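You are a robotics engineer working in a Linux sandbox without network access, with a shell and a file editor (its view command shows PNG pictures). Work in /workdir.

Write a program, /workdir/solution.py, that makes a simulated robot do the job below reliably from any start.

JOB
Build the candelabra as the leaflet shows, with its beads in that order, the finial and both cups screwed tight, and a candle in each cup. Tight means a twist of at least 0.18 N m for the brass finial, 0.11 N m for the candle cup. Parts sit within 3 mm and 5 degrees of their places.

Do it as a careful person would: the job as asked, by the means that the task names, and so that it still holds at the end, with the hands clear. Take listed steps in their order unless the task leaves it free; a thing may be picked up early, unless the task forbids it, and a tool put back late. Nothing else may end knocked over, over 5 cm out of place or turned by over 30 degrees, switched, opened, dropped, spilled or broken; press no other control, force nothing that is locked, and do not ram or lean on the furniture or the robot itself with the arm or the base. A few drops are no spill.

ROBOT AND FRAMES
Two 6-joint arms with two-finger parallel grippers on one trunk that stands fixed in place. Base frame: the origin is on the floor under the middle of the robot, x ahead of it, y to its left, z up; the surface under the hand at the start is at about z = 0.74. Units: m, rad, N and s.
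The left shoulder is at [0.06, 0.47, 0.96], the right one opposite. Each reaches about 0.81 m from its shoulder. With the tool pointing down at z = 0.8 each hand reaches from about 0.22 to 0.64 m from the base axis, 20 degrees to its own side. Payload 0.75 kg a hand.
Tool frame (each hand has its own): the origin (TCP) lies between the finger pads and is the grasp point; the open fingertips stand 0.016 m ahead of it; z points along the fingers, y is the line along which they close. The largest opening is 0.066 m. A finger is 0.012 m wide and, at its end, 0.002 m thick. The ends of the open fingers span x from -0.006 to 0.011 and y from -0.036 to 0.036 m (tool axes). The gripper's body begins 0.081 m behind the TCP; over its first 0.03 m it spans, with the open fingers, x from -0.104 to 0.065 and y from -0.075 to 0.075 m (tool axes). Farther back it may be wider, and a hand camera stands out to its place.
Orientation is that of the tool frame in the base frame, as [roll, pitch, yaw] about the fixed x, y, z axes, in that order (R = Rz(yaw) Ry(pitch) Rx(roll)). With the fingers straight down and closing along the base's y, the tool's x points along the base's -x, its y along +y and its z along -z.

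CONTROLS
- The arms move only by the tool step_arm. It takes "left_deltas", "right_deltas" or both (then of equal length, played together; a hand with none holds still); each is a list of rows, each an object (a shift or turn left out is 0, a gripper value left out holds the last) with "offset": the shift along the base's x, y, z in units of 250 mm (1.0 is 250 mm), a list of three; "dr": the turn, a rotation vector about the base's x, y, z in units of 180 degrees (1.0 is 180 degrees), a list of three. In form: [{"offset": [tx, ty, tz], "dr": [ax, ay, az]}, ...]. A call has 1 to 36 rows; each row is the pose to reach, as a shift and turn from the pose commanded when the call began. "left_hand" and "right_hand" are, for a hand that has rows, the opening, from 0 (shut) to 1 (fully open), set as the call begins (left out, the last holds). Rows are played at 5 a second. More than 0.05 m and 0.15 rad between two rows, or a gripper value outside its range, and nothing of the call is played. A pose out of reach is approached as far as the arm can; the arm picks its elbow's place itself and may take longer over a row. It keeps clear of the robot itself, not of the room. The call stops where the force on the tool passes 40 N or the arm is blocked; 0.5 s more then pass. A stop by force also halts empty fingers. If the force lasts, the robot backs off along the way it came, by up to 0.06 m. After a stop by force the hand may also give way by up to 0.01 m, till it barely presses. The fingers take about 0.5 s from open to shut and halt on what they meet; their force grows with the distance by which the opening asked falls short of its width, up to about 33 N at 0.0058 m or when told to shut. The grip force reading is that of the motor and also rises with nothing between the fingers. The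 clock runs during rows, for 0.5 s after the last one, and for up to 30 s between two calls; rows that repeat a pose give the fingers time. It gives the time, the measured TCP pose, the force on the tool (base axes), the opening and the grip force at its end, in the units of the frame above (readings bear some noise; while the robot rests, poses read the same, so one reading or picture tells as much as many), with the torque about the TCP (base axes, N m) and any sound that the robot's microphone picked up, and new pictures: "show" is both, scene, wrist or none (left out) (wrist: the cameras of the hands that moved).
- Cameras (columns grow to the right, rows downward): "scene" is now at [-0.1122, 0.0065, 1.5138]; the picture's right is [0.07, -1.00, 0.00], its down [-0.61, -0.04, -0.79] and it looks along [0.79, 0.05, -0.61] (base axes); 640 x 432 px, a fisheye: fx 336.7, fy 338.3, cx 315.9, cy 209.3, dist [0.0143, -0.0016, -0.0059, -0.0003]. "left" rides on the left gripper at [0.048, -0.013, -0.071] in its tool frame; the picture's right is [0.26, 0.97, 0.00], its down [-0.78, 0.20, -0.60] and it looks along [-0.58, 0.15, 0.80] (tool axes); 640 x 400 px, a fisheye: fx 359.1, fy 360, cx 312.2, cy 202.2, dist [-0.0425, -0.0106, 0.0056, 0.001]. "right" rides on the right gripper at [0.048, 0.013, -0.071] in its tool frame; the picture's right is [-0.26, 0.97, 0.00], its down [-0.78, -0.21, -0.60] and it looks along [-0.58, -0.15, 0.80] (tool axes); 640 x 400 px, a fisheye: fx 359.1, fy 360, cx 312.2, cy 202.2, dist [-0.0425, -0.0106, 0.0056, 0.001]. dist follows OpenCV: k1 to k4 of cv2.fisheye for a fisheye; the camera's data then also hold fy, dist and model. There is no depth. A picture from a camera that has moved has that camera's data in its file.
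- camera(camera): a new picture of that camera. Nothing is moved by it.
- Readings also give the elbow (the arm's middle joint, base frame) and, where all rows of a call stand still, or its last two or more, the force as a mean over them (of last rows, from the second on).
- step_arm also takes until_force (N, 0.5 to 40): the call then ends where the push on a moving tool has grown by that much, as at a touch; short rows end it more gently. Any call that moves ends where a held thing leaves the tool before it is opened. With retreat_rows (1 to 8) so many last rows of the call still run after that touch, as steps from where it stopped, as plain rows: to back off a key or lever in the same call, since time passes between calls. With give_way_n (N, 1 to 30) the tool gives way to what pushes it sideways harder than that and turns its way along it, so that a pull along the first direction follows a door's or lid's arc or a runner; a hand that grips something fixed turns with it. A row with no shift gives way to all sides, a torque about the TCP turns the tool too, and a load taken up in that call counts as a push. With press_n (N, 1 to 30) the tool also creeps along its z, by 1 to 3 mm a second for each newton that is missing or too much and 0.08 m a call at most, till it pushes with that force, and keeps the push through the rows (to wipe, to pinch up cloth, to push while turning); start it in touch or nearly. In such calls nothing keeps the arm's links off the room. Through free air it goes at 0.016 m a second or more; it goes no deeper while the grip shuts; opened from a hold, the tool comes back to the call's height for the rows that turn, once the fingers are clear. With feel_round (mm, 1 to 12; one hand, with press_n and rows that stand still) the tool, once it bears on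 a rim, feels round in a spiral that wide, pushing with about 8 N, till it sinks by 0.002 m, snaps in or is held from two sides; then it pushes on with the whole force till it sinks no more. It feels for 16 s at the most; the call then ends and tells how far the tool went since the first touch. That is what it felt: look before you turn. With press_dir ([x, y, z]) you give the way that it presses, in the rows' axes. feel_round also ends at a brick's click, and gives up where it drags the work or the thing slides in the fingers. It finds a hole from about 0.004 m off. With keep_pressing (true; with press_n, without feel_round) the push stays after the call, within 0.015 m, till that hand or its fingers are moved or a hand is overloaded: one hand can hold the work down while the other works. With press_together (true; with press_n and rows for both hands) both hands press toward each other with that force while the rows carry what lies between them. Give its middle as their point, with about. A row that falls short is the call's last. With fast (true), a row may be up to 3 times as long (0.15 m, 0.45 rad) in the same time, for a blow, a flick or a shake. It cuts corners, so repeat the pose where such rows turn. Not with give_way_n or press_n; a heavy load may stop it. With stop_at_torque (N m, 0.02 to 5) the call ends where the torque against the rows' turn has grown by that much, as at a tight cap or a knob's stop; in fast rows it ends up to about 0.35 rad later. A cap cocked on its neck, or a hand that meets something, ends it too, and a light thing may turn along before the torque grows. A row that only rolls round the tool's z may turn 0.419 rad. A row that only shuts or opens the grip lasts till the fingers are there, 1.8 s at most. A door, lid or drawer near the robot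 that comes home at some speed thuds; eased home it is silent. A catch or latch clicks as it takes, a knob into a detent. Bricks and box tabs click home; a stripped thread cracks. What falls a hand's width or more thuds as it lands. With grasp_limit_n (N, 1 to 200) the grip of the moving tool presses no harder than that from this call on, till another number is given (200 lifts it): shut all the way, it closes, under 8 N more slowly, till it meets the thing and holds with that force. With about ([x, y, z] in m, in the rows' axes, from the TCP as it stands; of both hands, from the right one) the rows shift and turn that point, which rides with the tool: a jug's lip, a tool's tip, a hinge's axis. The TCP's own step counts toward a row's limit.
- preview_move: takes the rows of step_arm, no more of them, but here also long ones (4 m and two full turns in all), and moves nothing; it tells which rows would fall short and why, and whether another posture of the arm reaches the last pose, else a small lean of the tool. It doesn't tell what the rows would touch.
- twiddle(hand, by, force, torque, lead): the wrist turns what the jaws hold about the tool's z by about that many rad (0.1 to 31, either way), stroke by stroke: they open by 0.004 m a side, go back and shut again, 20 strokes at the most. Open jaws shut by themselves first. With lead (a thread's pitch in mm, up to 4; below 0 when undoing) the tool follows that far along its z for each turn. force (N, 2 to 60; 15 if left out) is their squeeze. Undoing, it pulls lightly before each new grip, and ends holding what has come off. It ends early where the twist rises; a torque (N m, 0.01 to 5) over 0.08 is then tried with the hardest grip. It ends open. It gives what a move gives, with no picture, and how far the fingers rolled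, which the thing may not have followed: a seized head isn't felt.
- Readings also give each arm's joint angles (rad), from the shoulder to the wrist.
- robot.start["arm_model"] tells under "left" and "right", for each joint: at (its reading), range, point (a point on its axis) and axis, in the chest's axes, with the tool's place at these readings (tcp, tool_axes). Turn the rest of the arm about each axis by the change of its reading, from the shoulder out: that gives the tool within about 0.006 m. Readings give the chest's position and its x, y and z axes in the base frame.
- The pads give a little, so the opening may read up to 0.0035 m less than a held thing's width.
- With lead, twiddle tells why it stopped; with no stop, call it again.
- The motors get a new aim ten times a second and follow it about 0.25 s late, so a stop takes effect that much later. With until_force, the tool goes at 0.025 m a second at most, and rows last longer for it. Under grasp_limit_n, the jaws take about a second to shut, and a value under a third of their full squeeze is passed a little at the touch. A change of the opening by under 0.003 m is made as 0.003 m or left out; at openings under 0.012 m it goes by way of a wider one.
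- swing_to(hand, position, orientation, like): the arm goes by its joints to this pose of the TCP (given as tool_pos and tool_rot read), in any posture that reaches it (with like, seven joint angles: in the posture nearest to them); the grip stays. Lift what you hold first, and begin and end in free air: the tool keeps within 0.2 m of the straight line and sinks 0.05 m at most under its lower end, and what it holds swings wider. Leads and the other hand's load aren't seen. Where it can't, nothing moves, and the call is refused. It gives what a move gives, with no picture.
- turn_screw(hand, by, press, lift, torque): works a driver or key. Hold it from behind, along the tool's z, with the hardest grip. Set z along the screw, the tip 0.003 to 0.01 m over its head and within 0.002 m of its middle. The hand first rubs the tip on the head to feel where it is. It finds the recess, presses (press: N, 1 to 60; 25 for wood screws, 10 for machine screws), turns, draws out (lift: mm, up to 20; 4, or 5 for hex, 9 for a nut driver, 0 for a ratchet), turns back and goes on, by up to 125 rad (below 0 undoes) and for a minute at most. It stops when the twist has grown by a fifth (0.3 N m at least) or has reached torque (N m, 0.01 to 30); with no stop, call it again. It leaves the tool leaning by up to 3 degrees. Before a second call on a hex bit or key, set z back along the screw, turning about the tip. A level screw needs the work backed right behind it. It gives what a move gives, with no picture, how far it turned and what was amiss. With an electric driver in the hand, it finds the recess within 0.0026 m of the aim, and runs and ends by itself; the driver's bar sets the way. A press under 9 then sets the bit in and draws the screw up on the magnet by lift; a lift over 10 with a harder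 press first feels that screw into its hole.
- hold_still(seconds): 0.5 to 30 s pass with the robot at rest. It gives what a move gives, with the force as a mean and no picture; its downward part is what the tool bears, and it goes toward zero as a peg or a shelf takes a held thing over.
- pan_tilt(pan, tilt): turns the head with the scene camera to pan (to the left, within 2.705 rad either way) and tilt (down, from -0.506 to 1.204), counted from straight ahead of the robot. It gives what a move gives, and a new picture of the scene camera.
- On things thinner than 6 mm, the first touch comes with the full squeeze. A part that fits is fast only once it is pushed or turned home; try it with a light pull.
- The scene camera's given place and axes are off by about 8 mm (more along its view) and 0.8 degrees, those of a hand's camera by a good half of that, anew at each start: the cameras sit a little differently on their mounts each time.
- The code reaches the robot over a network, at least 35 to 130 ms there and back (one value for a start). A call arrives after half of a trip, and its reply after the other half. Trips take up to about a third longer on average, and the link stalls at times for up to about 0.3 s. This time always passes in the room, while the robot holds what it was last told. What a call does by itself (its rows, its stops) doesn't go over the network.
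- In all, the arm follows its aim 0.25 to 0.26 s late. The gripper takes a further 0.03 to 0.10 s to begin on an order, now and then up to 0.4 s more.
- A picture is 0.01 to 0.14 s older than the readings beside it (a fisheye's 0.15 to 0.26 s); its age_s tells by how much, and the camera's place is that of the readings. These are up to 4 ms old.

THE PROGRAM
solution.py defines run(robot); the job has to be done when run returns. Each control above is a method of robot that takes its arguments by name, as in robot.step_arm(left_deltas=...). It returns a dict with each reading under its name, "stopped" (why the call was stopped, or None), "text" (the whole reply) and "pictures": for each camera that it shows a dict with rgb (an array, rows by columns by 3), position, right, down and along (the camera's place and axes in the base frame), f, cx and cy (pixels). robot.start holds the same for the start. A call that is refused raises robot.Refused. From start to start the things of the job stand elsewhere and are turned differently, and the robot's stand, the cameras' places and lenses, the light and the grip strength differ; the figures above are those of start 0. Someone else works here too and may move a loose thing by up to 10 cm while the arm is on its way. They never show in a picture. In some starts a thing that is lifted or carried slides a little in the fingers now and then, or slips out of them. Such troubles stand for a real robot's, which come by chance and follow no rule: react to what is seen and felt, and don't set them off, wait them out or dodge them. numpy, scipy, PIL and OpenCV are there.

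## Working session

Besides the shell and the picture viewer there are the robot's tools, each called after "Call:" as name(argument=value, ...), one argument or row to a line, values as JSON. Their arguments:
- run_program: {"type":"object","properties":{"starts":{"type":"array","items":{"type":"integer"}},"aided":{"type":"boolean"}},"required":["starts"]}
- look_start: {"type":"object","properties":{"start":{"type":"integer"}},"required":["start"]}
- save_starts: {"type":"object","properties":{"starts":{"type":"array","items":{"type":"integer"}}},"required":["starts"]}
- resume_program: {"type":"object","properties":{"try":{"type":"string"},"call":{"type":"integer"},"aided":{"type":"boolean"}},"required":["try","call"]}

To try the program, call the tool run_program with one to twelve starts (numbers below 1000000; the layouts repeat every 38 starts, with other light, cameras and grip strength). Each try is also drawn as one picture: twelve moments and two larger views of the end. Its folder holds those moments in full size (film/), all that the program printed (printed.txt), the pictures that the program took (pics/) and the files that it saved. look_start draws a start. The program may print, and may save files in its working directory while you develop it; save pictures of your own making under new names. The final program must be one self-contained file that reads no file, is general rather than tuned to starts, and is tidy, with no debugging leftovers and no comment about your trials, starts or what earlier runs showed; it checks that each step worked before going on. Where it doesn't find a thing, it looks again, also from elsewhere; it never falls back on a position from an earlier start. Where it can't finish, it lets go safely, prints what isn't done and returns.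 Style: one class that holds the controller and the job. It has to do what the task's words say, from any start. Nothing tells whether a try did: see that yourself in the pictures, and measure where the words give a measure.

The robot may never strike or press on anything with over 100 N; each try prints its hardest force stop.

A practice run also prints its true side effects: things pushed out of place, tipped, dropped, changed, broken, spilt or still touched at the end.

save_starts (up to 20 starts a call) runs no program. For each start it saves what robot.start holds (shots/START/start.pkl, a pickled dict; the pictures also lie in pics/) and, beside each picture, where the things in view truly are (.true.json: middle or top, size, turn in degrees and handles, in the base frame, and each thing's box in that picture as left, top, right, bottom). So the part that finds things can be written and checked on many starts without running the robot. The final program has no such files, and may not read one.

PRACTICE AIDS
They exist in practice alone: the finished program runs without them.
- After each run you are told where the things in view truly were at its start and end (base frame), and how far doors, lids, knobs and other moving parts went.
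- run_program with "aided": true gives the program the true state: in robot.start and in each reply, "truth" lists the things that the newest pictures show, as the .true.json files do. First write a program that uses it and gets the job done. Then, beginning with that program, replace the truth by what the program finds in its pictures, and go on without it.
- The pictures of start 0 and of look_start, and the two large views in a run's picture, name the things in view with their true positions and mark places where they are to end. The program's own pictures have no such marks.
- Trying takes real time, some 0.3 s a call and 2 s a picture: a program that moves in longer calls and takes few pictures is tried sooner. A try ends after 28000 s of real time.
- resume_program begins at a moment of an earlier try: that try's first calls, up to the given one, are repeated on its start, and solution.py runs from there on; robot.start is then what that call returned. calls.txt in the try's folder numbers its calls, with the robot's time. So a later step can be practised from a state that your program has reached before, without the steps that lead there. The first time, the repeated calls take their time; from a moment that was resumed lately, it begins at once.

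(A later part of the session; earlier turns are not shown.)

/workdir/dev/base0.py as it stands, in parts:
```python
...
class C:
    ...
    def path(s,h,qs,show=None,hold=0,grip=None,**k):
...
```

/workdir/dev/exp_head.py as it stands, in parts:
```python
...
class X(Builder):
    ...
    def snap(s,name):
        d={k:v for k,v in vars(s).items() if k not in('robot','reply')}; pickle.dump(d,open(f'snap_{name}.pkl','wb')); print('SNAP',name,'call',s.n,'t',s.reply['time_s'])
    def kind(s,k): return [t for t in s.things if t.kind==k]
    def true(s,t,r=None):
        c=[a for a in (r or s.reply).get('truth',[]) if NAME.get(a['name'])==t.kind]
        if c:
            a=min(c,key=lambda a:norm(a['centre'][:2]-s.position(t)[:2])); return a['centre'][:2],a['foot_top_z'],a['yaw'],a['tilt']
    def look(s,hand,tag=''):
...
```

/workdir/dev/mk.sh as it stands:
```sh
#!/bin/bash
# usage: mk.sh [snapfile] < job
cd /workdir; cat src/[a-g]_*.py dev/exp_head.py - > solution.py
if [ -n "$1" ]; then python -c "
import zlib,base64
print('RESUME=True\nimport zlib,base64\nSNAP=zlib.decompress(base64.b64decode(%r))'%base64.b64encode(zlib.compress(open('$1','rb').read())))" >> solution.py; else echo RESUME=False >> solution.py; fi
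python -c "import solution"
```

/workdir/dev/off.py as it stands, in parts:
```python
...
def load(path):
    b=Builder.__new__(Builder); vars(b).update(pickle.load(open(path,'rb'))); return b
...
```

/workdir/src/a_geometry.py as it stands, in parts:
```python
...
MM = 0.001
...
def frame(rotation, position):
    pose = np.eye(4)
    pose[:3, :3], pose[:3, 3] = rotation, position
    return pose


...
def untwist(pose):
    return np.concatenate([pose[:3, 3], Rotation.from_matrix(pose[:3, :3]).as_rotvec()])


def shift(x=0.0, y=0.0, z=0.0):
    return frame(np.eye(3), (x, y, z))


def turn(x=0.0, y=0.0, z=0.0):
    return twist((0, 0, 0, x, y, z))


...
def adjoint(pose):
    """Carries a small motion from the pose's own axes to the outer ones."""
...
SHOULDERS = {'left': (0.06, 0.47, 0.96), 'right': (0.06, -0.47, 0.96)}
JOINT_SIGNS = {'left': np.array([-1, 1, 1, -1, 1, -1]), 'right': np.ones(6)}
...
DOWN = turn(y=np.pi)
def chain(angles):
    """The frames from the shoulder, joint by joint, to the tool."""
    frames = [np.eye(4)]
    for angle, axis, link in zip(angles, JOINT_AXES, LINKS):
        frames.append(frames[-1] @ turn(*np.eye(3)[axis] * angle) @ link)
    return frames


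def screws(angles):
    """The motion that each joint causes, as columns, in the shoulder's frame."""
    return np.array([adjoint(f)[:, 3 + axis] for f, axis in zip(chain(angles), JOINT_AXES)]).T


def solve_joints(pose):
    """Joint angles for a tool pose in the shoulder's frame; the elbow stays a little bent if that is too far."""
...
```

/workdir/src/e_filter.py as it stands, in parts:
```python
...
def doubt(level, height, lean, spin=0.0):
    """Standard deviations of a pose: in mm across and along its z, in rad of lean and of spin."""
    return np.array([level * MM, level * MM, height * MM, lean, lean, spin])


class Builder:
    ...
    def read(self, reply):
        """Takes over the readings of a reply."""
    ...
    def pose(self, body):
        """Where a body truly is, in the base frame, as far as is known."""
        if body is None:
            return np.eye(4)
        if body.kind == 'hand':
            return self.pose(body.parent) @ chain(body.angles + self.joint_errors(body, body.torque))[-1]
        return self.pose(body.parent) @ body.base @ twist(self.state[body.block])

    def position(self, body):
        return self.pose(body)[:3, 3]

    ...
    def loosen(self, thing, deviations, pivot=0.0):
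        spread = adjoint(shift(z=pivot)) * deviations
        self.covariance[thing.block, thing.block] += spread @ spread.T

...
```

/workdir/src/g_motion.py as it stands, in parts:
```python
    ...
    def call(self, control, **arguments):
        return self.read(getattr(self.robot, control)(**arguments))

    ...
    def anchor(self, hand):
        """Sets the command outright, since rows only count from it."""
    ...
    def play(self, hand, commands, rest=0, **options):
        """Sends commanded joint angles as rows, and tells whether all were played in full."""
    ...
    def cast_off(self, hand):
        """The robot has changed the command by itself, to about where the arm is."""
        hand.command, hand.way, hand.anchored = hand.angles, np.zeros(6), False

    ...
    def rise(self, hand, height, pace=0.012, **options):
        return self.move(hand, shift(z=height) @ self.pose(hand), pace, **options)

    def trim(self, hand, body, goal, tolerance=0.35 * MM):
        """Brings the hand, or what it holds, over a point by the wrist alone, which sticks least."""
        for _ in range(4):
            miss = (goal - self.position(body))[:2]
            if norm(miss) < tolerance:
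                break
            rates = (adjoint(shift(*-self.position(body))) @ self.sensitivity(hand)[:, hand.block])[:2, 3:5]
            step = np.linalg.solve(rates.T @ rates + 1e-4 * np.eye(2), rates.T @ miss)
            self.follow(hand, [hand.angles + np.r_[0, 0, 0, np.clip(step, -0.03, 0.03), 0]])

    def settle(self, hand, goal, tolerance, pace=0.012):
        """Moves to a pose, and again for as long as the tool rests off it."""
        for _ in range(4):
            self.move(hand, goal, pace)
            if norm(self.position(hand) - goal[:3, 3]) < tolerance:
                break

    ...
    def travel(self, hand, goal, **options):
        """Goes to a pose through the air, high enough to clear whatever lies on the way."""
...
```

```bash
cd /workdir; cat > dev/jq.py <<'E'
exec(open('/workdir/dev/off.py').read())
np.set_printoptions(formatter={'float':lambda x:'%5.1f'%x})
L=pickle.load(open('runs/011_start13/log.pkl','rb')); h='left'; D=[]
for r in L:
    c,k=r['call']
    if c=='swing_to': T=frame(Rotation.from_euler('xyz',k['orientation']).as_matrix(),k['position']); T0=T
    elif r['n']>206:
        row=k['left_deltas'][-1]; T=frame(turn(*np.array(row['dr'])*np.pi)[:3,:3]@T[:3,:3],T[:3,3]+np.array(row['offset'])*.25)
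    else: continue
    q=np.delete(r[h+'_joint angles'],2)*JOINT_SIGNS[h]; J=adjoint(shift(*-chain(q)[-1][:3,3]))@screws(q); tau=J.T@np.r_[r[h+'_wrist_force'],r[h+'_torque']]
    M=frame(Rotation.from_euler('xyz',r[h+'_tool_rot']).as_matrix(),r[h+'_tool_pos'])
    D.append((r['n'],T,solve_joints(inv(shift(*SHOULDERS[h]))@T),q,tau,M))
for n,T,c,q,tau,M in D[:28]+D[-16:]:
    print(n,'c-q',(c-q)*1e3,'tau',tau*10,'| pos',(M-T)[:3,3]*1e3,'rot',untwist(M@inv(T))[3:]*1e3)
print(D[0][3]*100)
E
python dev/jq.py
```

```text
206 c-q [  0.0 -25.0 -13.0  -0.0   3.0   0.0] tau [  2.0  -6.9 -19.1   0.6 -15.2   0.0] | pos [ -1.2   1.2 -17.6] rot [ 25.4  22.5  -0.7]
207 c-q [  0.0 -25.0 -17.0  -0.0   7.0   0.0] tau [  0.0  -6.5 -19.3   0.1 -15.9   0.1] | pos [ -1.2   1.1 -18.5] rot [ 25.4  22.5  -0.7]
208 c-q [  1.0 -25.0 -15.0   1.0   8.0   0.0] tau [  1.2  11.8   8.0   0.2   1.7  -0.2] | pos [ -1.5   0.4 -18.5] rot [ 23.9  22.6  -1.7]
209 c-q [  2.0 -25.0 -15.0   2.0   9.0  -2.0] tau [ -2.1   0.1  -8.0  -1.2  -8.1  -0.5] | pos [ -1.7   0.0 -18.4] rot [ 22.5  22.6  -2.8]
210 c-q [  3.0 -27.0  -4.0  -4.0   1.0  -2.0] tau [ -4.8  21.7  28.1  -2.3  16.3  -0.2] | pos [ -1.2   0.3 -15.6] rot [ 23.1  17.7  -2.0]
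211 c-q [ -0.0 -25.0  -6.0   1.0   2.0  -3.0] tau [ -2.1   0.8  -7.3  -0.8  -7.9  -0.2] | pos [ -0.5   0.6 -15.4] rot [ 20.3  22.1  -2.9]
212 c-q [ -1.0 -25.0  -6.0   2.0   3.0  -5.0] tau [  0.7   1.8  -3.6   0.6  -5.3  -0.0] | pos [ -0.6   0.2 -15.5] rot [ 18.9  22.1  -3.9]
213 c-q [  0.0 -27.0  -1.0   3.0  -7.0  -2.0] tau [ -2.4  20.2  25.2  -1.1  14.1  -0.3] | pos [ -1.7   0.3 -14.5] rot [ 21.7  25.0  -1.0]
214 c-q [  1.0 -27.0  -1.0   4.0  -6.0  -2.0] tau [ -0.4  15.0  14.3  -0.4   5.8   0.2] | pos [ -1.7   0.0 -14.3] rot [ 20.3  25.0  -2.1]
215 c-q [  1.0 -27.0  -1.0   5.0  -5.0  -2.0] tau [ -3.0  11.3  13.3  -1.4   7.0  -0.2] | pos [ -1.5  -0.0 -14.4] rot [ 18.9  25.1  -2.1]
216 c-q [  0.0 -27.0  -1.0   6.0  -4.0  -2.0] tau [ -2.9   7.2   5.6  -1.4   1.7   0.1] | pos [ -1.1   0.1 -14.1] rot [ 18.1  24.5  -1.2]
217 c-q [  1.0 -27.0  -1.0   2.0  -3.0  -2.0] tau [ -2.8   5.5   1.2  -1.4  -1.5  -0.1] | pos [ -0.7  -0.0 -14.3] rot [ 20.2  19.5  -2.5]
218 c-q [  2.0 -25.0  -3.0   3.0  -2.0  -2.0] tau [ -8.4 -10.3 -18.3  -3.1 -12.5  -0.1] | pos [ -1.1  -0.6 -14.5] rot [ 19.5  20.3  -3.6]
219 c-q [  1.0 -25.0 -11.0   4.0   5.0  -3.0] tau [ -1.9  -2.9 -16.9  -0.9 -15.5  -0.1] | pos [ -2.0   0.1 -16.9] rot [ 20.2  23.9  -2.6]
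220 c-q [  2.0 -25.0 -11.0  -2.0   6.0  -3.0] tau [ -5.0   9.0   5.8  -2.0  -0.2   0.3] | pos [ -1.3   0.4 -17.1] rot [ 24.4  21.1  -3.9]
221 c-q [  3.0 -25.0 -11.0  -1.0   7.0  -3.0] tau [  1.6   9.1   5.3   0.3  -0.7   0.2] | pos [ -1.6  -0.1 -17.0] rot [ 22.9  21.1  -5.0]
222 c-q [  1.0 -27.0  -4.0   0.0  -5.0  -3.0] tau [  0.7  20.0  28.0  -0.4  17.1   0.4] | pos [ -1.5   1.0 -15.2] rot [ 25.1  23.3  -5.1]
223 c-q [  2.0 -27.0  -3.0   1.0  -5.0  -3.0] tau [  3.5  18.1  24.9   0.8  14.9   0.3] | pos [ -1.8   0.4 -14.8] rot [ 23.6  23.3  -6.2]
224 c-q [  1.0 -27.0  -3.0   2.0  -4.0  -3.0] tau [  4.5  15.2  18.6   0.9  10.0  -0.0] | pos [ -1.5   0.3 -14.4] rot [ 22.2  22.0  -5.3]
225 c-q [  0.0 -25.0  -3.0   3.0  -3.0  -3.0] tau [ -0.2  -2.3  -7.2  -0.4  -5.9  -0.4] | pos [ -1.0   0.5 -14.7] rot [ 20.0  22.8  -2.3]
226 c-q [  1.0 -25.0  -3.0   4.0  -2.0  -3.0] tau [  2.0   0.8  -6.3   0.1  -6.8  -0.2] | pos [ -1.4  -0.0 -14.9] rot [ 18.6  22.8  -3.4]
227 c-q [  0.0 -25.0 -10.0   5.0   2.0  -3.0] tau [ -3.9  -7.2 -16.2  -1.7 -12.0  -0.2] | pos [ -2.2   0.3 -16.5] rot [ 20.7  26.4  -2.4]
228 c-q [ -0.0 -25.0 -11.0   6.0   3.0  -5.0] tau [ -5.3  -3.2 -16.6  -1.8 -14.9   0.1] | pos [ -1.7   0.7 -16.9] rot [ 19.3  26.4  -3.5]
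229 c-q [  1.0 -25.0 -11.0   1.0   2.0  -5.0] tau [  0.4  12.1   7.3  -0.1  -0.4  -0.2] | pos [ -1.0   0.8 -16.6] rot [ 23.5  23.7  -4.9]
230 c-q [ -0.0 -25.0 -10.0   0.0   1.0  -5.0] tau [  1.4   5.8   4.4   0.3   0.2   0.0] | pos [ -0.7   1.6 -16.5] rot [ 23.5  22.2  -4.8]
231 c-q [ -1.0 -25.0 -10.0  -1.0  -3.0  -5.0] tau [  0.5  24.8  27.6  -0.3  13.5   0.3] | pos [ -0.6   2.4 -16.1] rot [ 27.7  25.0  -2.7]
232 c-q [ -2.0 -25.0  -8.0  -2.0  -4.0  -5.0] tau [ -0.9  25.9  28.7  -1.1  14.1   0.2] | pos [  0.0   2.7 -15.8] rot [ 27.8  23.5  -1.7]
233 c-q [ -3.0 -25.0  -4.0  -3.0  -5.0  -5.0] tau [ -1.7  24.8  27.3  -0.8  13.4   0.2] | pos [  0.5   3.3 -15.0] rot [ 27.8  22.1  -1.6]
309 c-q [ -6.0 -17.0 -48.0  -1.0  19.0  -2.0] tau [  3.2  -4.9 -23.0   1.7 -20.1   0.0] | pos [ -1.6   6.3 -22.7] rot [ 32.5  29.5   5.3]
310 c-q [ -6.0 -15.0 -50.0   0.0  21.0  -2.0] tau [  5.9  -3.8 -22.8   2.6 -20.4   0.0] | pos [ -1.7   6.1 -23.1] rot [ 32.5  29.5   3.3]
311 c-q [ -4.0 -12.0 -50.0   0.0  21.0  -2.0] tau [  2.2   7.0   1.6   0.6  -1.7  -0.1] | pos [ -1.8   6.0 -21.4] rot [ 30.3  27.4   3.3]
312 c-q [ -4.0 -11.0 -41.0   0.0  15.0  -2.0] tau [ -1.0  20.6  24.6  -0.6  12.6   0.2] | pos [ -2.2   4.9 -17.4] rot [ 25.9  23.3   3.3]
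313 c-q [ -2.0  -8.0 -41.0   0.0  15.0   0.0] tau [  2.8  17.6  25.0   0.6  15.5   0.3] | pos [ -2.2   4.7 -15.6] rot [ 23.7  21.3   3.3]
314 c-q [ -2.0  -5.0 -24.0  -1.0   5.0   0.0] tau [ 10.2  15.4  28.5   3.6  20.0  -0.0] | pos [ -1.3   3.8  -9.6] rot [ 17.9  15.8   2.3]
315 c-q [ -2.0  -2.0 -24.0  -1.0   5.0   0.0] tau [  1.2   1.6  -3.2   0.1  -3.6   0.0] | pos [ -1.3   3.8  -7.9] rot [ 15.7  13.7   2.3]
316 c-q [ -2.0   1.0 -24.0  -1.0   5.0   0.0] tau [ -1.6  10.9  19.4  -0.8  14.5   0.0] | pos [ -1.2   3.7  -6.4] rot [ 13.5  11.7   2.3]
317 c-q [ -2.0  -4.0 -18.0  -1.0   3.0   0.0] tau [ -2.5  19.4  31.1  -1.2  20.8   0.5] | pos [ -0.8   3.1  -7.7] rot [ 13.5  11.7   3.3]
318 c-q [ -2.0  -1.0 -20.0  -1.0   5.0   0.0] tau [ -3.0 -10.7 -10.8  -1.1  -4.2   0.1] | pos [ -0.6   2.9  -6.3] rot [  9.9   8.3   3.3]
319 c-q [ -2.0   2.0 -25.0  -1.0  10.0   0.0] tau [  0.3  -5.3  -4.9   0.5  -1.0   0.0] | pos [ -0.7   3.3  -6.4] rot [  9.1   7.7   3.3]
320 c-q [ -2.0   3.0 -25.0   0.0  12.0   0.0] tau [ -2.0   2.2  15.8  -0.2  14.6   0.1] | pos [ -0.8   3.0  -6.4] rot [  8.4   9.8   3.4]
321 c-q [ -2.0  -3.0 -24.0   4.0   7.0   0.0] tau [  2.5  13.0  25.8   1.2  19.5  -0.2] | pos [ -1.4   3.0  -8.0] rot [ 10.6  14.8   3.6]
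322 c-q [ -2.0  -8.0 -17.0   4.0   3.0   0.0] tau [  3.1  19.0  32.4   0.5  22.0   0.0] | pos [ -1.3   2.6  -9.4] rot [ 12.7  16.9   3.6]
323 c-q [ -2.0  -7.0 -15.0   4.0   3.0   0.0] tau [ -0.4  19.9  29.4  -0.5  19.2   0.1] | pos [ -1.0   2.6  -8.3] rot [ 11.9  14.9   3.5]
324 c-q [ -4.0  -4.0 -22.0   4.0  10.0   0.0] tau [  1.3 -14.1 -13.6   0.3  -5.3  -0.3] | pos [ -1.0   2.6  -8.6] rot [  9.7  12.8   3.5]
[-82.6  74.5  81.5   1.6 163.2  -1.9]
```

```bash
cd /workdir; cat >> dev/exp_head.py <<'E'
def reporter(s,h,t,seat):
    foot=s.things[0]; arm=s.kind('arm')[0]
    def st(tag,pic=True):
        r=s.reply; rel=np.r_[s.position(t)-seat()[:3,3],s.pose(t)[:2,2],s.position(h)-seat()[:3,3]]*1e3
        tr=s.robot.camera(camera='scene') if pic else None; s.n+=pic
        print(s.n,tag,rel,r[h.name+'_wrist_force'],r[h.name+'_torque'][2],h.gap,round(h.angles[5],2),r['time_s'],*([s.true(t,tr),s.true(foot,tr)[::2],s.true(foot,tr)[3],(s.true(arm,tr) or [0]*4)[2:]] if pic else []))
    return st
E
dev/mk.sh runs/010_start13/snap_touch.pkl <<'E'
def job(s,robot):
    h=s.hands[0]; t=h.held; foot=s.things[0]; seat=lambda:s.pose(foot)@shift(z=.144); st=reporter(s,h,t,seat)
    st('start')
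    s.play(h,[],rest=2,press_n=6,feel_round=4); s.cast_off(h); st('felt'); s.snap('felt')
E
```

```text
(no output)
```

Call:
resume_program(
  try="010_start13",
  call=206,
  aided=true,
)

```text
start 13: the program ran to its end; ended at 309 s after 3 calls; force stops 0; side effects: candle finial is still touched; picture: runs/012_start13/film.png
truly, at the start (base frame, m): candelabra foot middle [0.421, 0.073, 0.818], turned -54.0 degrees; blue clay bead middle [0.259, 0.467, 0.755], turned -84.0 degrees; cream clay bead middle [0.311, 0.224, 0.748], turned -178.0 degrees; green clay bead middle [0.494, 0.215, 0.759], turned -60.0 degrees; candelabra arm middle [0.378, 0.439, 0.75], turned -101.0 degrees; red clay bead middle [0.505, 0.315, 0.752], turned -90.0 degrees; drip dish middle [0.273, -0.118, 0.746], turned 121.0 degrees; beeswax candle middle [0.462, -0.193, 0.795], turned -104.0 degrees; drip dish middle [0.272, -0.028, 0.746], turned 177.0 degrees; beeswax candle middle [0.445, -0.261, 0.795], turned -104.0 degrees; brass finial middle [0.497, -0.064, 0.756], turned 116.0 degrees; candle cup middle [0.272, 0.12, 0.757], turned -49.0 degrees; candle cup middle [0.336, -0.24, 0.757], turned -8.0 degrees; candle block middle [0.454, -0.227, 0.753], turned -104.0 degrees; arm rest middle [0.404, 0.318, 0.747], turned -92.0 degrees; leaflet middle [0.678, 0.01, 0.873], turned -102.0 degrees
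truly, at the end (base frame, m): candelabra foot middle [0.421, 0.073, 0.818], turned -54.0 degrees; blue clay bead middle [0.421, 0.074, 0.783], turned -130.0 degrees; cream clay bead middle [0.421, 0.074, 0.806], turned -91.0 degrees; green clay bead middle [0.421, 0.073, 0.833], turned -22.0 degrees; candelabra arm middle [0.421, 0.074, 0.862], turned 43.0 degrees; red clay bead middle [0.422, 0.074, 0.872], turned -119.0 degrees; drip dish middle [0.273, -0.118, 0.746], turned 121.0 degrees; beeswax candle middle [0.462, -0.193, 0.795], turned -104.0 degrees; drip dish middle [0.272, -0.028, 0.746], turned 177.0 degrees; beeswax candle middle [0.445, -0.261, 0.795], turned -104.0 degrees; brass finial middle [0.431, 0.063, 0.906], turned 172.0 degrees; candle cup middle [0.272, 0.12, 0.757], turned -49.0 degrees; candle cup middle [0.336, -0.24, 0.757], turned -8.0 degrees; leaflet middle [0.678, 0.01, 0.873], turned -102.0 degrees; arm rest middle [0.404, 0.318, 0.747], turned -92.0 degrees; candle block middle [0.454, -0.227, 0.753], turned -104.0 degrees
207 start [ 2.5 -1.6 13.5 -7.8 21.   2.4 -1.3 30.7] [6.3, -5.7, 1.1] 0.03 0.025 -0.01 299.4 ([0.424, 0.072], [0.897, 0.929], 162.0, 1) ([0.421, 0.073], -54.0) 0 (43.0, 0)
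  # 208 ['the left tool went since the first touch: [0.0025, -0.0041, -0.0068]', 'stopped in row 2 (left hand): it sank and bears again, or is held from two sides; the commanded pose is now the measured one']
209 felt [  6.4  -6.3   5.7 -23.3  47.7   6.   -5.6  22.9] [-3.5, 3.6, -1.4] 0.01 0.025 -0.0 309.2 ([0.431, 0.063], [0.883, 0.929], 172.0, 39) ([0.421, 0.073], -54.0) 0 (43.0, 0)
SNAP felt call 209 t 309.2
```

```bash
cd /workdir; dev/mk.sh runs/008_start13/snap_begin.pkl <<'E'
def job(s,robot):
    np.set_printoptions(formatter={'float':lambda x:'%.0f'%x})
    h=s.hands[0]; out={}
    for r in (.54,.44):
        s.travel(h,shift(.06+r,.47,.96)@DOWN); s.anchor(h); s.rise(h,-.03)
        def step(name,d,n,rows=1):
            R=[np.r_[s.reply['left_tool_pos'],h.angles,s.reply['left_wrist_force']]]
            for k in range(n):
                s.call('step_arm',left_deltas=[{'offset':list(np.array(d[:3])/250*(j+1)/rows),'dr':list(np.array(d[3:])/1e3/np.pi*(j+1)/rows)} for j in range(rows)]); R.append(np.r_[s.reply['left_tool_pos'],h.angles,s.reply['left_wrist_force']])
            out[r,name,len(out)]=(d,np.array(R))
        step('zero',[0]*6,6); step('x',[.25,0,0,0,0,0],16); step('x',[-.25,0,0,0,0,0],24); step('y',[0,.25,0,0,0,0],16); step('y',[0,-.25,0,0,0,0],20)
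        step('z',[0,0,-1,0,0,0],24); step('pitch',[0,0,0,0,1,0],16)
    pickle.dump(out,open('out.pkl','wb'))
E
```

```text
(no output)
```

Call:
resume_program(
  try="008_start13",
  call=23,
)

```text
start 13: the program ran to its end; ended at 252 s after 250 calls; force stops 0; side effects: none; picture: runs/013_start13/film.png
truly, at the start (base frame, m): candelabra foot middle [0.421, 0.073, 0.818], turned -54.0 degrees; blue clay bead middle [0.259, 0.467, 0.755], turned -84.0 degrees; cream clay bead middle [0.311, 0.224, 0.748], turned -178.0 degrees; green clay bead middle [0.494, 0.215, 0.759], turned -60.0 degrees; candelabra arm middle [0.378, 0.439, 0.75], turned -101.0 degrees; red clay bead middle [0.505, 0.315, 0.752], turned -90.0 degrees; drip dish middle [0.273, -0.118, 0.746], turned 121.0 degrees; beeswax candle middle [0.462, -0.193, 0.795], turned -104.0 degrees; drip dish middle [0.272, -0.028, 0.746], turned 177.0 degrees; beeswax candle middle [0.445, -0.261, 0.795], turned -104.0 degrees; brass finial middle [0.497, -0.064, 0.756], turned 116.0 degrees; candle cup middle [0.272, 0.12, 0.757], turned -49.0 degrees; candle cup middle [0.336, -0.24, 0.757], turned -8.0 degrees; candle block middle [0.454, -0.227, 0.753], turned -104.0 degrees; arm rest middle [0.404, 0.318, 0.747], turned -92.0 degrees; leaflet middle [0.678, 0.01, 0.873], turned -102.0 degrees
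truly, at the end (base frame, m): candelabra foot middle [0.421, 0.073, 0.818], turned -54.0 degrees; blue clay bead middle [0.259, 0.467, 0.755], turned -84.0 degrees; cream clay bead middle [0.311, 0.224, 0.748], turned -178.0 degrees; green clay bead middle [0.494, 0.215, 0.759], turned -60.0 degrees; candelabra arm middle [0.378, 0.439, 0.75], turned -101.0 degrees; red clay bead middle [0.505, 0.315, 0.752], turned -90.0 degrees; drip dish middle [0.273, -0.118, 0.746], turned 121.0 degrees; beeswax candle middle [0.462, -0.193, 0.795], turned -104.0 degrees; drip dish middle [0.272, -0.028, 0.746], turned 177.0 degrees; beeswax candle middle [0.445, -0.261, 0.795], turned -104.0 degrees; brass finial middle [0.497, -0.064, 0.756], turned 116.0 degrees; candle cup middle [0.272, 0.12, 0.757], turned -49.0 degrees; candle cup middle [0.336, -0.24, 0.757], turned -8.0 degrees; arm rest middle [0.404, 0.318, 0.747], turned -92.0 degrees; test tile middle [0.79, 0.52, 0.744], turned -113.0 degrees; test tile middle [0.8, 0.6, 0.744], turned -100.0 degrees
```

```bash
cd /workdir; python -c "import matplotlib" ; cat > dev/plot.py <<'E'
import numpy as np,cv2
def plot(series,name='a',W=1500,H=150,marks=()):
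    ims=[]
    for title,curves in series:
        im=np.full((H,W,3),255,np.uint8); lo=min(np.nanmin(c) for c in curves); hi=max(np.nanmax(c) for c in curves)+1e-9; n=len(curves[0])
        for m in marks: cv2.line(im,(int(m/n*W),0),(int(m/n*W),H),(200,200,200))
        for c,col in zip(curves,((0,0,255),(255,0,0),(0,150,0),(0,0,0))):
            cv2.polylines(im,[np.c_[np.arange(n)/n*W,H-5-(np.array(c)-lo)/(hi-lo)*(H-10)].astype(np.int32)],False,col,1,cv2.LINE_AA)
        cv2.putText(im,f'{title} [{lo:.1f},{hi:.1f}]',(5,15),0,.5,(0,0,0)); im[-1]=0; ims.append(im)
    cv2.imwrite(f'/workdir/view/{name}.png',np.vstack(ims))
E
python - <<'E'
import pickle,glob,sys; sys.path.insert(0,'dev')
from plot import *
o=pickle.load(open(sorted(glob.glob('runs/*/out.pkl'))[-1],'rb')); C=[];R=[];M=[]
for rr in (.54,.44):
    c=np.zeros(6); r0=None
    for (r,n,_),(d,A) in o.items():
        if r!=rr: continue
        if r0 is None: r0=A[0].copy(); r0[9:]=0
        M.append(len(C))
        for a in A[1:]: c=c+d; C.append(c); R.append((a-r0)*np.r_[[1e3]*9,1,1,1])
C,R=np.array(C).T,np.array(R).T
plot([('x',[C[0],R[0]]),('y',[C[1],R[1]]),('z',[C[2],R[2]]),('pitch',[C[4],R[4]+R[5]+R[7]]),('q2,q3,q5',[R[4],R[5],R[7]]),('F',R[9:])],marks=M)
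E
```

```text
Traceback (most recent call last):
  File "<string>", line 1, in <module>
    import matplotlib
ModuleNotFoundError: No module named 'matplotlib'
```

View /workdir/view/a.png

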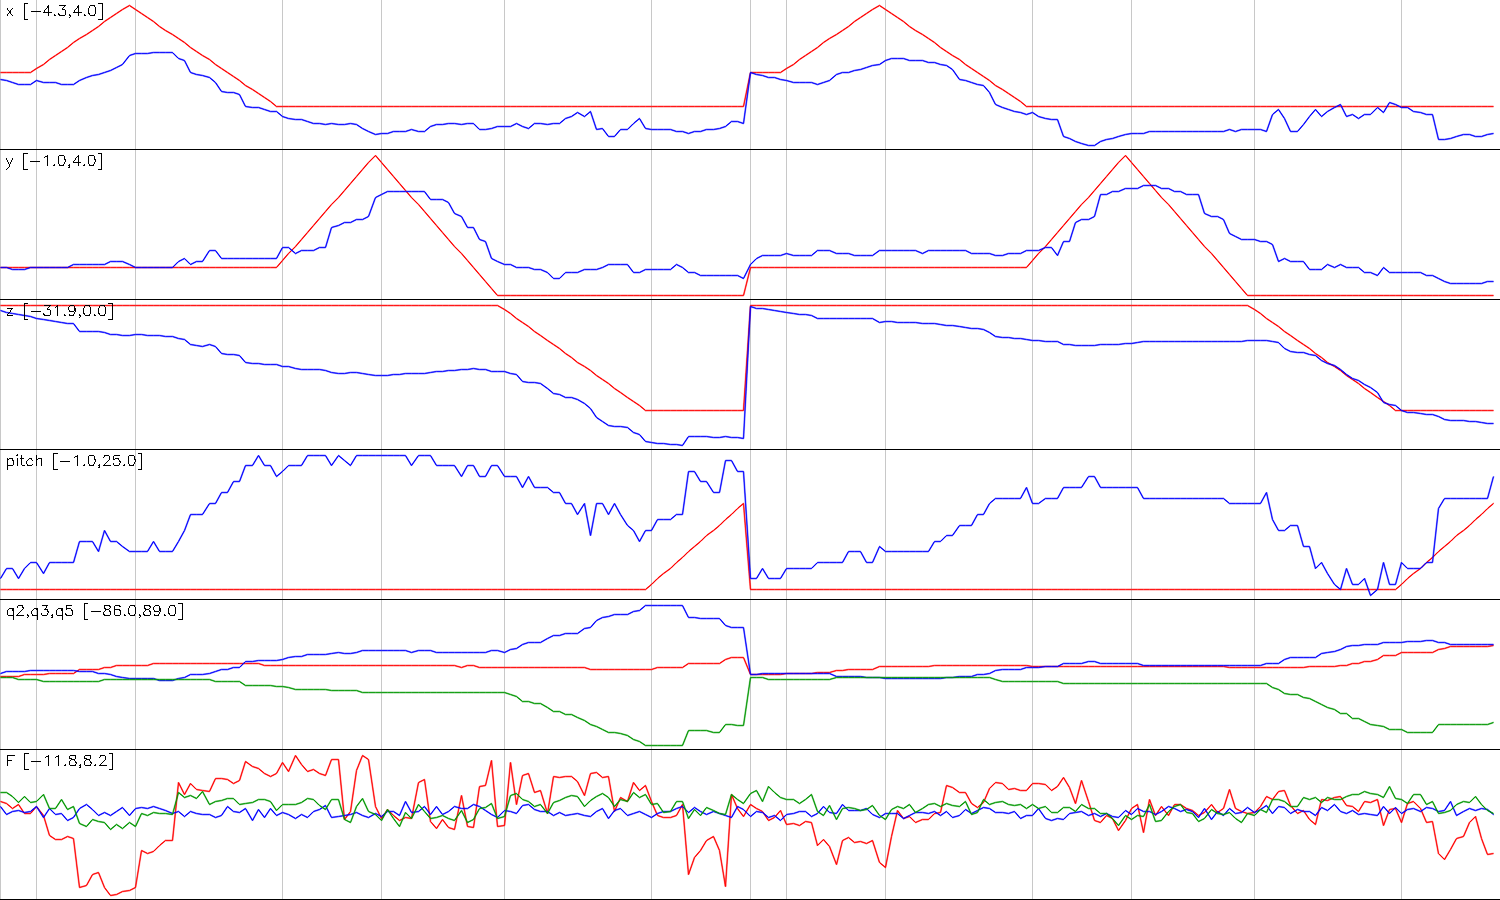

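```bash
cd /workdir; python - <<'E'
s=open('src/g_motion.py').read()
a=s.index('    def trim('); b=s.index('    def settle(')
s=s[:a]+'''    def nudge(self, hand, step, rows=1, **options):
        """Shifts the command without turning it, which the arm follows most smoothly."""
        start = chain(hand.command)[-1]
        return self.play(hand, [solve_joints(shift(*np.multiply(step, (k + 1) / rows)) @ start) for k in range(rows)],
                         **options)

    def push(self, hand):
        """The upward force on the tool, with some newtons of friction in it."""
        return self.reply[hand.name + '_wrist_force'][2]

    def guide(self, hand, body, mouth, depth, tolerance, force=6.0):
        """Eases the hand, or what it holds, down a funnel to the point `mouth` and `depth` past it.

        Tells whether it got there before it bore on something.
        """
        kick = np.zeros(2)
        for _ in range(45):
            miss, height = (mouth - self.position(body))[:2], (self.position(body) - mouth)[2]
            centred = norm(miss) < tolerance + 0.3 * max(height - 2 * MM, 0)
            if height < -depth and (centred or depth > 0):
                return True
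            if self.push(hand) > force and height < 4 * MM:
                return False
            down = 1.2 * MM + 0.4 * max(height - 3 * MM, 0) if centred or height < -MM else -0.6 * MM * (height < 2 * MM)
            last, kick = kick, np.clip(2 * miss, -MM, MM)
            if not self.nudge(hand, np.append(0.5 * miss + kick - last, -down * (height > -depth))):
                return False
        return False

'''+s[b:]
open('src/g_motion.py','w').write(s)
E
dev/mk.sh runs/010_start13/snap_over.pkl <<'E'
def job(s,robot):
    h=s.hands[0]; t=h.held; foot=s.things[0]; seat=lambda:s.pose(foot)@shift(z=.157); st=reporter(s,h,t,seat); old=s.nudge; tr=[]
    def nudge(*a,**k):
        r=old(*a,**k); tr.append(np.r_[(s.position(t)-seat()[:3,3])*1e3,s.push(h)]); return r
    s.nudge=nudge
    for k,off in enumerate(((0,0),(1,0),(-1,0),(0,1),(0,-1),(-2,0),(0,2),(0,-2),(2,0),(0,0))):
        s.rise(h,.012); s.loosen(t,doubt(.5,.5,.05),.011); s.look(h,'x'); tr.clear(); ok=s.guide(h,t,seat()[:3,3]+np.r_[off,0]*MM,.008,.5*MM)
        if k<2: print(np.array(tr).T)
        st(f'{off} {len(tr)}')
        if k==0: del s.nudge; s.snap('on'); s.nudge=nudge
E
```

```text
(no output)
```

Call:
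resume_program(
  try="010_start13",
  call=204,
  aided=true,
)

```text
start 13: the program ran to its end; ended at 568 s after 341 calls; force stops 0; side effects: candle finial is still touched; picture: runs/014_start13/film.png
truly, at the start (base frame, m): candelabra foot middle [0.421, 0.073, 0.818], turned -54.0 degrees; blue clay bead middle [0.259, 0.467, 0.755], turned -84.0 degrees; cream clay bead middle [0.311, 0.224, 0.748], turned -178.0 degrees; green clay bead middle [0.494, 0.215, 0.759], turned -60.0 degrees; candelabra arm middle [0.378, 0.439, 0.75], turned -101.0 degrees; red clay bead middle [0.505, 0.315, 0.752], turned -90.0 degrees; drip dish middle [0.273, -0.118, 0.746], turned 121.0 degrees; beeswax candle middle [0.462, -0.193, 0.795], turned -104.0 degrees; drip dish middle [0.272, -0.028, 0.746], turned 177.0 degrees; beeswax candle middle [0.445, -0.261, 0.795], turned -104.0 degrees; brass finial middle [0.497, -0.064, 0.756], turned 116.0 degrees; candle cup middle [0.272, 0.12, 0.757], turned -49.0 degrees; candle cup middle [0.336, -0.24, 0.757], turned -8.0 degrees; candle block middle [0.454, -0.227, 0.753], turned -104.0 degrees; arm rest middle [0.404, 0.318, 0.747], turned -92.0 degrees; leaflet middle [0.678, 0.01, 0.873], turned -102.0 degrees
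truly, at the end (base frame, m): candelabra foot middle [0.417, 0.073, 0.818], turned -52.0 degrees; blue clay bead middle [0.416, 0.073, 0.783], turned -128.0 degrees; cream clay bead middle [0.416, 0.073, 0.806], turned -89.0 degrees; green clay bead middle [0.416, 0.072, 0.833], turned -20.0 degrees; candelabra arm middle [0.416, 0.073, 0.862], turned 45.0 degrees; red clay bead middle [0.417, 0.072, 0.872], turned -119.0 degrees; drip dish middle [0.273, -0.118, 0.746], turned 121.0 degrees; beeswax candle middle [0.462, -0.193, 0.795], turned -104.0 degrees; drip dish middle [0.272, -0.028, 0.746], turned 177.0 degrees; beeswax candle middle [0.445, -0.261, 0.795], turned -104.0 degrees; brass finial middle [0.421, 0.074, 0.914], turned 167.0 degrees; candle cup middle [0.272, 0.12, 0.757], turned -49.0 degrees; candle cup middle [0.336, -0.24, 0.757], turned -8.0 degrees; leaflet middle [0.678, 0.01, 0.873], turned -102.0 degrees; arm rest middle [0.404, 0.318, 0.747], turned -92.0 degrees; candle block middle [0.454, -0.227, 0.753], turned -104.0 degrees
0.6  0.4  0.5  0.3]
 [-0.4  0.1 -0.5  0.2 -0.2  0.1 -0.1  0.3 -0.  -0.5  0.1 -0.  -0.5 -0.5 -0.5 -0.5 -0.9 -0.1  0.1  0.   0.2]
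 [11.4  6.2  6.2  1.6  2.2  2.7  2.7 -0.3 -0.3 -1.  -2.5 -3.1 -4.1 -4.1 -4.1 -4.7 -3.9 -4.4 -3.8 -4.4 -4.6]
 [-1.1  0.3 -1.2  0.1 -3.2 -0.6  0.   0.  -0.7  1.1 -1.  -0.4 -0.9  0.2  1.5  4.   4.7  5.3  5.4  6.   6.7]]
228 (0, 0) 21 [ 0.3  0.2 -4.6 -5.7 30.1  0.1  0.6 12.6] [7.3, -7.4, 6.7] -0.07 0.025 -0.02 315.8 ([0.421, 0.073], [0.893, 0.924], 163.0, 0) ([0.421, 0.073], -54.0) 0 (42.0, 0)
SNAP on call 228 t 315.8
[[ 1.9  0.5  1.7  2.3  1.3  0.7  0.7  1.4  0.8  1.   1.   1.   1.3  1.8]
 [-1.7 -0.3  0.8  0.2 -0.3  0.3  0.3 -0.5  0.2 -0.  -0.  -0.  -0.4 -0.3]
 [10.   4.2  4.2  3.3  2.7  1.2  1.2  1.2  0.2  1.   1.   1.   1.   1.5]
 [-3.2  0.  -1.3  0.6  0.   3.6 -1.7 -0.2  4.4 -3.1 -1.6 -1.1  0.2  7.4]]
245 (1, 0) 14 [  1.8  -0.3   1.5 -44.6  56.6   1.9   0.1  19.6] [5.5, -6.6, 7.4] -0.01 0.025 -0.02 328.9 ([0.423, 0.074], [0.896, 0.928], 166.0, 2) ([0.417, 0.073], -52.0) 0 (45.0, 0)
292 (-1, 0) 44 [ -0.8   0.    1.1 -44.2  83.2  -0.8   0.8  19.3] [5.0, -7.6, 6.1] 0.01 0.025 -0.02 366.3 ([0.421, 0.074], [0.896, 0.929], 166.0, 3) ([0.417, 0.073], -52.0) 0 (45.0, 0)
333 (0, 1) 38 [  0.2   0.4   0.2 -54.1  95.   -0.1   1.4  18.4] [4.3, -6.7, 7.9] 0.02 0.025 -0.02 399.1 ([0.422, 0.075], [0.896, 0.929], 166.0, 3) ([0.417, 0.073], -52.0) 0 (45.0, 0)
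368 (0, -1) 32 [  0.1  -1.6   1.5 -46.3  93.3  -0.3  -0.5  19.5] [6.4, -7.8, 6.2] 0.01 0.025 -0.03 426.8 ([0.422, 0.073], [0.896, 0.929], 166.0, 4) ([0.417, 0.073], -52.0) 0 (45.0, 0)
400 (-2, 0) 29 [ -1.1   0.5   0.3 -68.3 101.7  -1.7   1.9  18.2] [2.6, -3.4, 7.6] -0.01 0.025 -0.03 452.4 ([0.42, 0.074], [0.896, 0.928], 166.0, 3) ([0.417, 0.073], -52.0) 0 (45.0, 0)
448 (0, 2) 45 [  0.4   2.2   0.9 -71.7  80.7  -0.4   3.5  18.7] [2.9, -3.6, -1.0] 0.01 0.025 -0.02 490.6 ([0.422, 0.076], [0.896, 0.929], 166.0, 3) ([0.417, 0.073], -52.0) 0 (45.0, 0)
466 (0, -2) 15 [  0.2  -2.9   1.3 -81.3  91.5  -0.9  -1.3  19.1] [4.6, -6.0, 7.4] 0.0 0.025 -0.04 504.7 ([0.422, 0.072], [0.896, 0.929], 167.0, 4) ([0.417, 0.073], -52.0) 0 (45.0, 0)
497 (2, 0) 28 [  2.1  -0.2   1.1 -92.7 101.1   0.8   1.5  18.9] [5.2, -4.7, 6.8] 0.01 0.025 -0.03 529.3 ([0.423, 0.075], [0.896, 0.929], 167.0, 5) ([0.417, 0.073], -52.0) 0 (45.0, 0)
545 (0, 0) 45 [   0.1   -1.     2.7 -101.3  117.3   -1.4    0.9   20.3] [-3.1, 2.9, -3.0] 0.02 0.025 -0.04 567.9 ([0.421, 0.074], [0.897, 0.931], 167.0, 5) ([0.417, 0.073], -52.0) 0 (45.0, 0)
```

```bash
cd /workdir; head -14 runs/014*/printed.txt
```

```text
[[ 0.7  0.2  0.8  0.1  0.4  0.2  0.3 -0.   0.3  0.7  0.1  0.2 -0.5 -0.5 -0.5 -0.5 -0.2  0.6  0.4  0.5  0.3]
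 [-0.4  0.1 -0.5  0.2 -0.2  0.1 -0.1  0.3 -0.  -0.5  0.1 -0.  -0.5 -0.5 -0.5 -0.5 -0.9 -0.1  0.1  0.   0.2]
 [11.4  6.2  6.2  1.6  2.2  2.7  2.7 -0.3 -0.3 -1.  -2.5 -3.1 -4.1 -4.1 -4.1 -4.7 -3.9 -4.4 -3.8 -4.4 -4.6]
 [-1.1  0.3 -1.2  0.1 -3.2 -0.6  0.   0.  -0.7  1.1 -1.  -0.4 -0.9  0.2  1.5  4.   4.7  5.3  5.4  6.   6.7]]
228 (0, 0) 21 [ 0.3  0.2 -4.6 -5.7 30.1  0.1  0.6 12.6] [7.3, -7.4, 6.7] -0.07 0.025 -0.02 315.8 ([0.421, 0.073], [0.893, 0.924], 163.0, 0) ([0.421, 0.073], -54.0) 0 (42.0, 0)
SNAP on call 228 t 315.8
[[ 1.9  0.5  1.7  2.3  1.3  0.7  0.7  1.4  0.8  1.   1.   1.   1.3  1.8]
 [-1.7 -0.3  0.8  0.2 -0.3  0.3  0.3 -0.5  0.2 -0.  -0.  -0.  -0.4 -0.3]
 [10.   4.2  4.2  3.3  2.7  1.2  1.2  1.2  0.2  1.   1.   1.   1.   1.5]
 [-3.2  0.  -1.3  0.6  0.   3.6 -1.7 -0.2  4.4 -3.1 -1.6 -1.1  0.2  7.4]]
245 (1, 0) 14 [  1.8  -0.3   1.5 -44.6  56.6   1.9   0.1  19.6] [5.5, -6.6, 7.4] -0.01 0.025 -0.02 328.9 ([0.423, 0.074], [0.896, 0.928], 166.0, 2) ([0.417, 0.073], -52.0) 0 (45.0, 0)
292 (-1, 0) 44 [ -0.8   0.    1.1 -44.2  83.2  -0.8   0.8  19.3] [5.0, -7.6, 6.1] 0.01 0.025 -0.02 366.3 ([0.421, 0.074], [0.896, 0.929], 166.0, 3) ([0.417, 0.073], -52.0) 0 (45.0, 0)
333 (0, 1) 38 [  0.2   0.4   0.2 -54.1  95.   -0.1   1.4  18.4] [4.3, -6.7, 7.9] 0.02 0.025 -0.02 399.1 ([0.422, 0.075], [0.896, 0.929], 166.0, 3) ([0.417, 0.073], -52.0) 0 (45.0, 0)
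368 (0, -1) 32 [  0.1  -1.6   1.5 -46.3  93.3  -0.3  -0.5  19.5] [6.4, -7.8, 6.2] 0.01 0.025 -0.03 426.8 ([0.422, 0.073], [0.896, 0.929], 166.0, 4) ([0.417, 0.073], -52.0) 0 (45.0, 0)
```

```bash
cd /workdir; dev/mk.sh runs/014_start13/snap_on.pkl <<'E'
def job(s,robot):
    h=s.hands[0]; t=h.held; foot=s.things[0]; seat=lambda:s.pose(foot)@shift(z=.157); st=reporter(s,h,t,seat)
    s.nudge(h,(0,0,.003)); st('eased')
    for k in range(9):
        r=s.call('twiddle',hand=h.name,by=6.28,lead=1.5,force=15); s.cast_off(h); st('tw'); s.snap(f'tw{k}')
        if 'nothing' in r['text']: break
E
```

```text
(no output)
```

Call:
resume_program(
  try="014_start13",
  call=228,
  aided=true,
)

```text
start 13: the program ran to its end; ended at 802 s after 20 calls; force stops 0; side effects: none; picture: runs/015_start13/film.png
truly, at the start (base frame, m): candelabra foot middle [0.421, 0.073, 0.818], turned -54.0 degrees; blue clay bead middle [0.259, 0.467, 0.755], turned -84.0 degrees; cream clay bead middle [0.311, 0.224, 0.748], turned -178.0 degrees; green clay bead middle [0.494, 0.215, 0.759], turned -60.0 degrees; candelabra arm middle [0.378, 0.439, 0.75], turned -101.0 degrees; red clay bead middle [0.505, 0.315, 0.752], turned -90.0 degrees; drip dish middle [0.273, -0.118, 0.746], turned 121.0 degrees; beeswax candle middle [0.462, -0.193, 0.795], turned -104.0 degrees; drip dish middle [0.272, -0.028, 0.746], turned 177.0 degrees; beeswax candle middle [0.445, -0.261, 0.795], turned -104.0 degrees; brass finial middle [0.497, -0.064, 0.756], turned 116.0 degrees; candle cup middle [0.272, 0.12, 0.757], turned -49.0 degrees; candle cup middle [0.336, -0.24, 0.757], turned -8.0 degrees; candle block middle [0.454, -0.227, 0.753], turned -104.0 degrees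; arm rest middle [0.404, 0.318, 0.747], turned -92.0 degrees; leaflet middle [0.678, 0.01, 0.873], turned -102.0 degrees
truly, at the end (base frame, m): candelabra foot middle [0.412, 0.075, 0.818], turned -71.0 degrees; blue clay bead middle [0.412, 0.076, 0.783], turned -148.0 degrees; cream clay bead middle [0.412, 0.076, 0.806], turned -108.0 degrees; green clay bead middle [0.412, 0.076, 0.833], turned -40.0 degrees; candelabra arm middle [0.412, 0.076, 0.862], turned 23.0 degrees; red clay bead middle [0.412, 0.076, 0.872], turned 119.0 degrees; drip dish middle [0.273, -0.118, 0.746], turned 121.0 degrees; beeswax candle middle [0.462, -0.193, 0.795], turned -104.0 degrees; drip dish middle [0.272, -0.028, 0.746], turned 177.0 degrees; beeswax candle middle [0.445, -0.261, 0.795], turned -104.0 degrees; brass finial middle [0.412, 0.075, 0.901], turned 83.0 degrees; candle cup middle [0.272, 0.12, 0.757], turned -49.0 degrees; candle cup middle [0.336, -0.24, 0.757], turned -8.0 degrees; leaflet middle [0.678, 0.01, 0.873], turned -102.0 degrees; arm rest middle [0.404, 0.318, 0.747], turned -92.0 degrees; candle block middle [0.454, -0.227, 0.753], turned -104.0 degrees
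230 eased [-0.4 -0.6 -3.5 -7.  31.6 -0.7 -0.2 13.7] [1.6, -3.3, -0.8] -0.03 0.025 -0.02 316.7 ([0.421, 0.073], [0.893, 0.924], 163.0, 0) ([0.421, 0.073], -54.0) 0 (42.0, 0)
  # 231 ['fingers rolled: 6.283', 'strokes: 8']
232 tw [-1.2 -0.6 -4.3 21.4 36.  -0.9  0.2 12.9] [-2.4, 2.8, -1.3] 0.01 0.039 2.03 370.8 ([0.421, 0.073], [0.891, 0.922], 169.0, 0) ([0.421, 0.073], -54.0) 0 (42.0, 0)
SNAP tw0 call 232 t 370.8
  # 233 ['fingers rolled: 0.576', 'strokes: 4', 'stopped: the arm has no room for the strokes']
234 tw [-1.7  0.1 -2.7 15.9  6.1 -1.3  0.3 14.5] [3.3, -2.2, 3.4] 0.04 0.0256 3.06 394.2 ([0.421, 0.073], [0.891, 0.922], 139.0, 0) ([0.421, 0.073], -54.0) 0 (42.0, 0)
SNAP tw1 call 234 t 394.2
  # 235 ['fingers rolled: 0.052', 'strokes: 3']
236 tw [-2.3  1.3 -6.5 13.5 -1.6 -2.   1.4 10.7] [-1.6, 1.2, 0.8] 0.02 0.0656 3.06 454.0 ([0.421, 0.073], [0.891, 0.922], 139.0, 0) ([0.421, 0.073], -54.0) 0 (42.0, 0)
SNAP tw2 call 236 t 454.0
  # 237 ['fingers rolled: 0.96', 'strokes: 3']
238 tw [ -4.9   2.2  -8.5   6.7 -22.3  -4.7   2.    8.7] [-3.2, 3.4, -0.6] 0.02 0.0653 3.06 523.0 ([0.421, 0.073], [0.891, 0.922], 86.0, 0) ([0.421, 0.073], -54.0) 0 (42.0, 0)
SNAP tw3 call 238 t 523.0
  # 239 ['fingers rolled: 2.391', 'strokes: 3']
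240 tw [ -5.8   2.6 -11.9   9.7 -14.6  -5.5   2.5   5.3] [4.1, -5.0, 0.1] 0.01 0.0659 2.72 594.7 ([0.412, 0.075], [0.89, 0.921], -70.0, 0) ([0.412, 0.075], -71.0) 0 (25.0, 0)
SNAP tw4 call 240 t 594.7
  # 241 ['fingers rolled: 5.166', 'strokes: 4']
242 tw [ -5.5  -0.8 -13.5 -10.  -23.5  -5.6  -1.    3.7] [-3.2, 4.1, -1.7] 0.0 0.0659 2.71 663.8 ([0.412, 0.075], [0.89, 0.921], 80.0, 0) ([0.412, 0.075], -71.0) 0 (23.0, 0)
SNAP tw5 call 242 t 663.8
  # 243 ['fingers rolled: 6.283', 'strokes: 5']
244 tw [-10.2   1.5  -7.7  -1.2 -26.  -10.2   1.2   9.5] [-1.3, 1.7, -0.4] -0.01 0.0659 2.69 720.3 ([0.412, 0.075], [0.888, 0.919], 79.0, 0) ([0.412, 0.075], -71.0) 0 (23.0, 0)
SNAP tw6 call 244 t 720.3
  # 245 ['fingers rolled: 6.283', 'strokes: 7']
246 tw [ -9.9   1.9  -8.8  -2.8 -22.9 -10.    1.7   8.4] [1.7, -3.3, 1.8] 0.05 0.0394 1.84 774.6 ([0.412, 0.075], [0.887, 0.918], 80.0, 0) ([0.412, 0.075], -71.0) 0 (23.0, 0)
SNAP tw7 call 246 t 774.6
  # 247 ['fingers rolled: 6.283', 'strokes: 3']
248 tw [ -9.4   2.2  -9.3  -1.5 -21.5  -9.4   2.    7.9] [-0.5, 0.2, -0.1] 0.0 0.0403 1.82 802.0 ([0.412, 0.075], [0.885, 0.916], 83.0, 0) ([0.412, 0.075], -71.0) 0 (23.0, 0)
SNAP tw8 call 248 t 802.0
```

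```bash
cd /workdir; head -16 runs/015*/printed.txt
```

```text
230 eased [-0.4 -0.6 -3.5 -7.  31.6 -0.7 -0.2 13.7] [1.6, -3.3, -0.8] -0.03 0.025 -0.02 316.7 ([0.421, 0.073], [0.893, 0.924], 163.0, 0) ([0.421, 0.073], -54.0) 0 (42.0, 0)
  # 231 ['fingers rolled: 6.283', 'strokes: 8']
232 tw [-1.2 -0.6 -4.3 21.4 36.  -0.9  0.2 12.9] [-2.4, 2.8, -1.3] 0.01 0.039 2.03 370.8 ([0.421, 0.073], [0.891, 0.922], 169.0, 0) ([0.421, 0.073], -54.0) 0 (42.0, 0)
SNAP tw0 call 232 t 370.8
  # 233 ['fingers rolled: 0.576', 'strokes: 4', 'stopped: the arm has no room for the strokes']
234 tw [-1.7  0.1 -2.7 15.9  6.1 -1.3  0.3 14.5] [3.3, -2.2, 3.4] 0.04 0.0256 3.06 394.2 ([0.421, 0.073], [0.891, 0.922], 139.0, 0) ([0.421, 0.073], -54.0) 0 (42.0, 0)
SNAP tw1 call 234 t 394.2
  # 235 ['fingers rolled: 0.052', 'strokes: 3']
236 tw [-2.3  1.3 -6.5 13.5 -1.6 -2.   1.4 10.7] [-1.6, 1.2, 0.8] 0.02 0.0656 3.06 454.0 ([0.421, 0.073], [0.891, 0.922], 139.0, 0) ([0.421, 0.073], -54.0) 0 (42.0, 0)
SNAP tw2 call 236 t 454.0
  # 237 ['fingers rolled: 0.96', 'strokes: 3']
238 tw [ -4.9   2.2  -8.5   6.7 -22.3  -4.7   2.    8.7] [-3.2, 3.4, -0.6] 0.02 0.0653 3.06 523.0 ([0.421, 0.073], [0.891, 0.922], 86.0, 0) ([0.421, 0.073], -54.0) 0 (42.0, 0)
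SNAP tw3 call 238 t 523.0
  # 239 ['fingers rolled: 2.391', 'strokes: 3']
240 tw [ -5.8   2.6 -11.9   9.7 -14.6  -5.5   2.5   5.3] [4.1, -5.0, 0.1] 0.01 0.0659 2.72 594.7 ([0.412, 0.075], [0.89, 0.921], -70.0, 0) ([0.412, 0.075], -71.0) 0 (25.0, 0)
SNAP tw4 call 240 t 594.7
```

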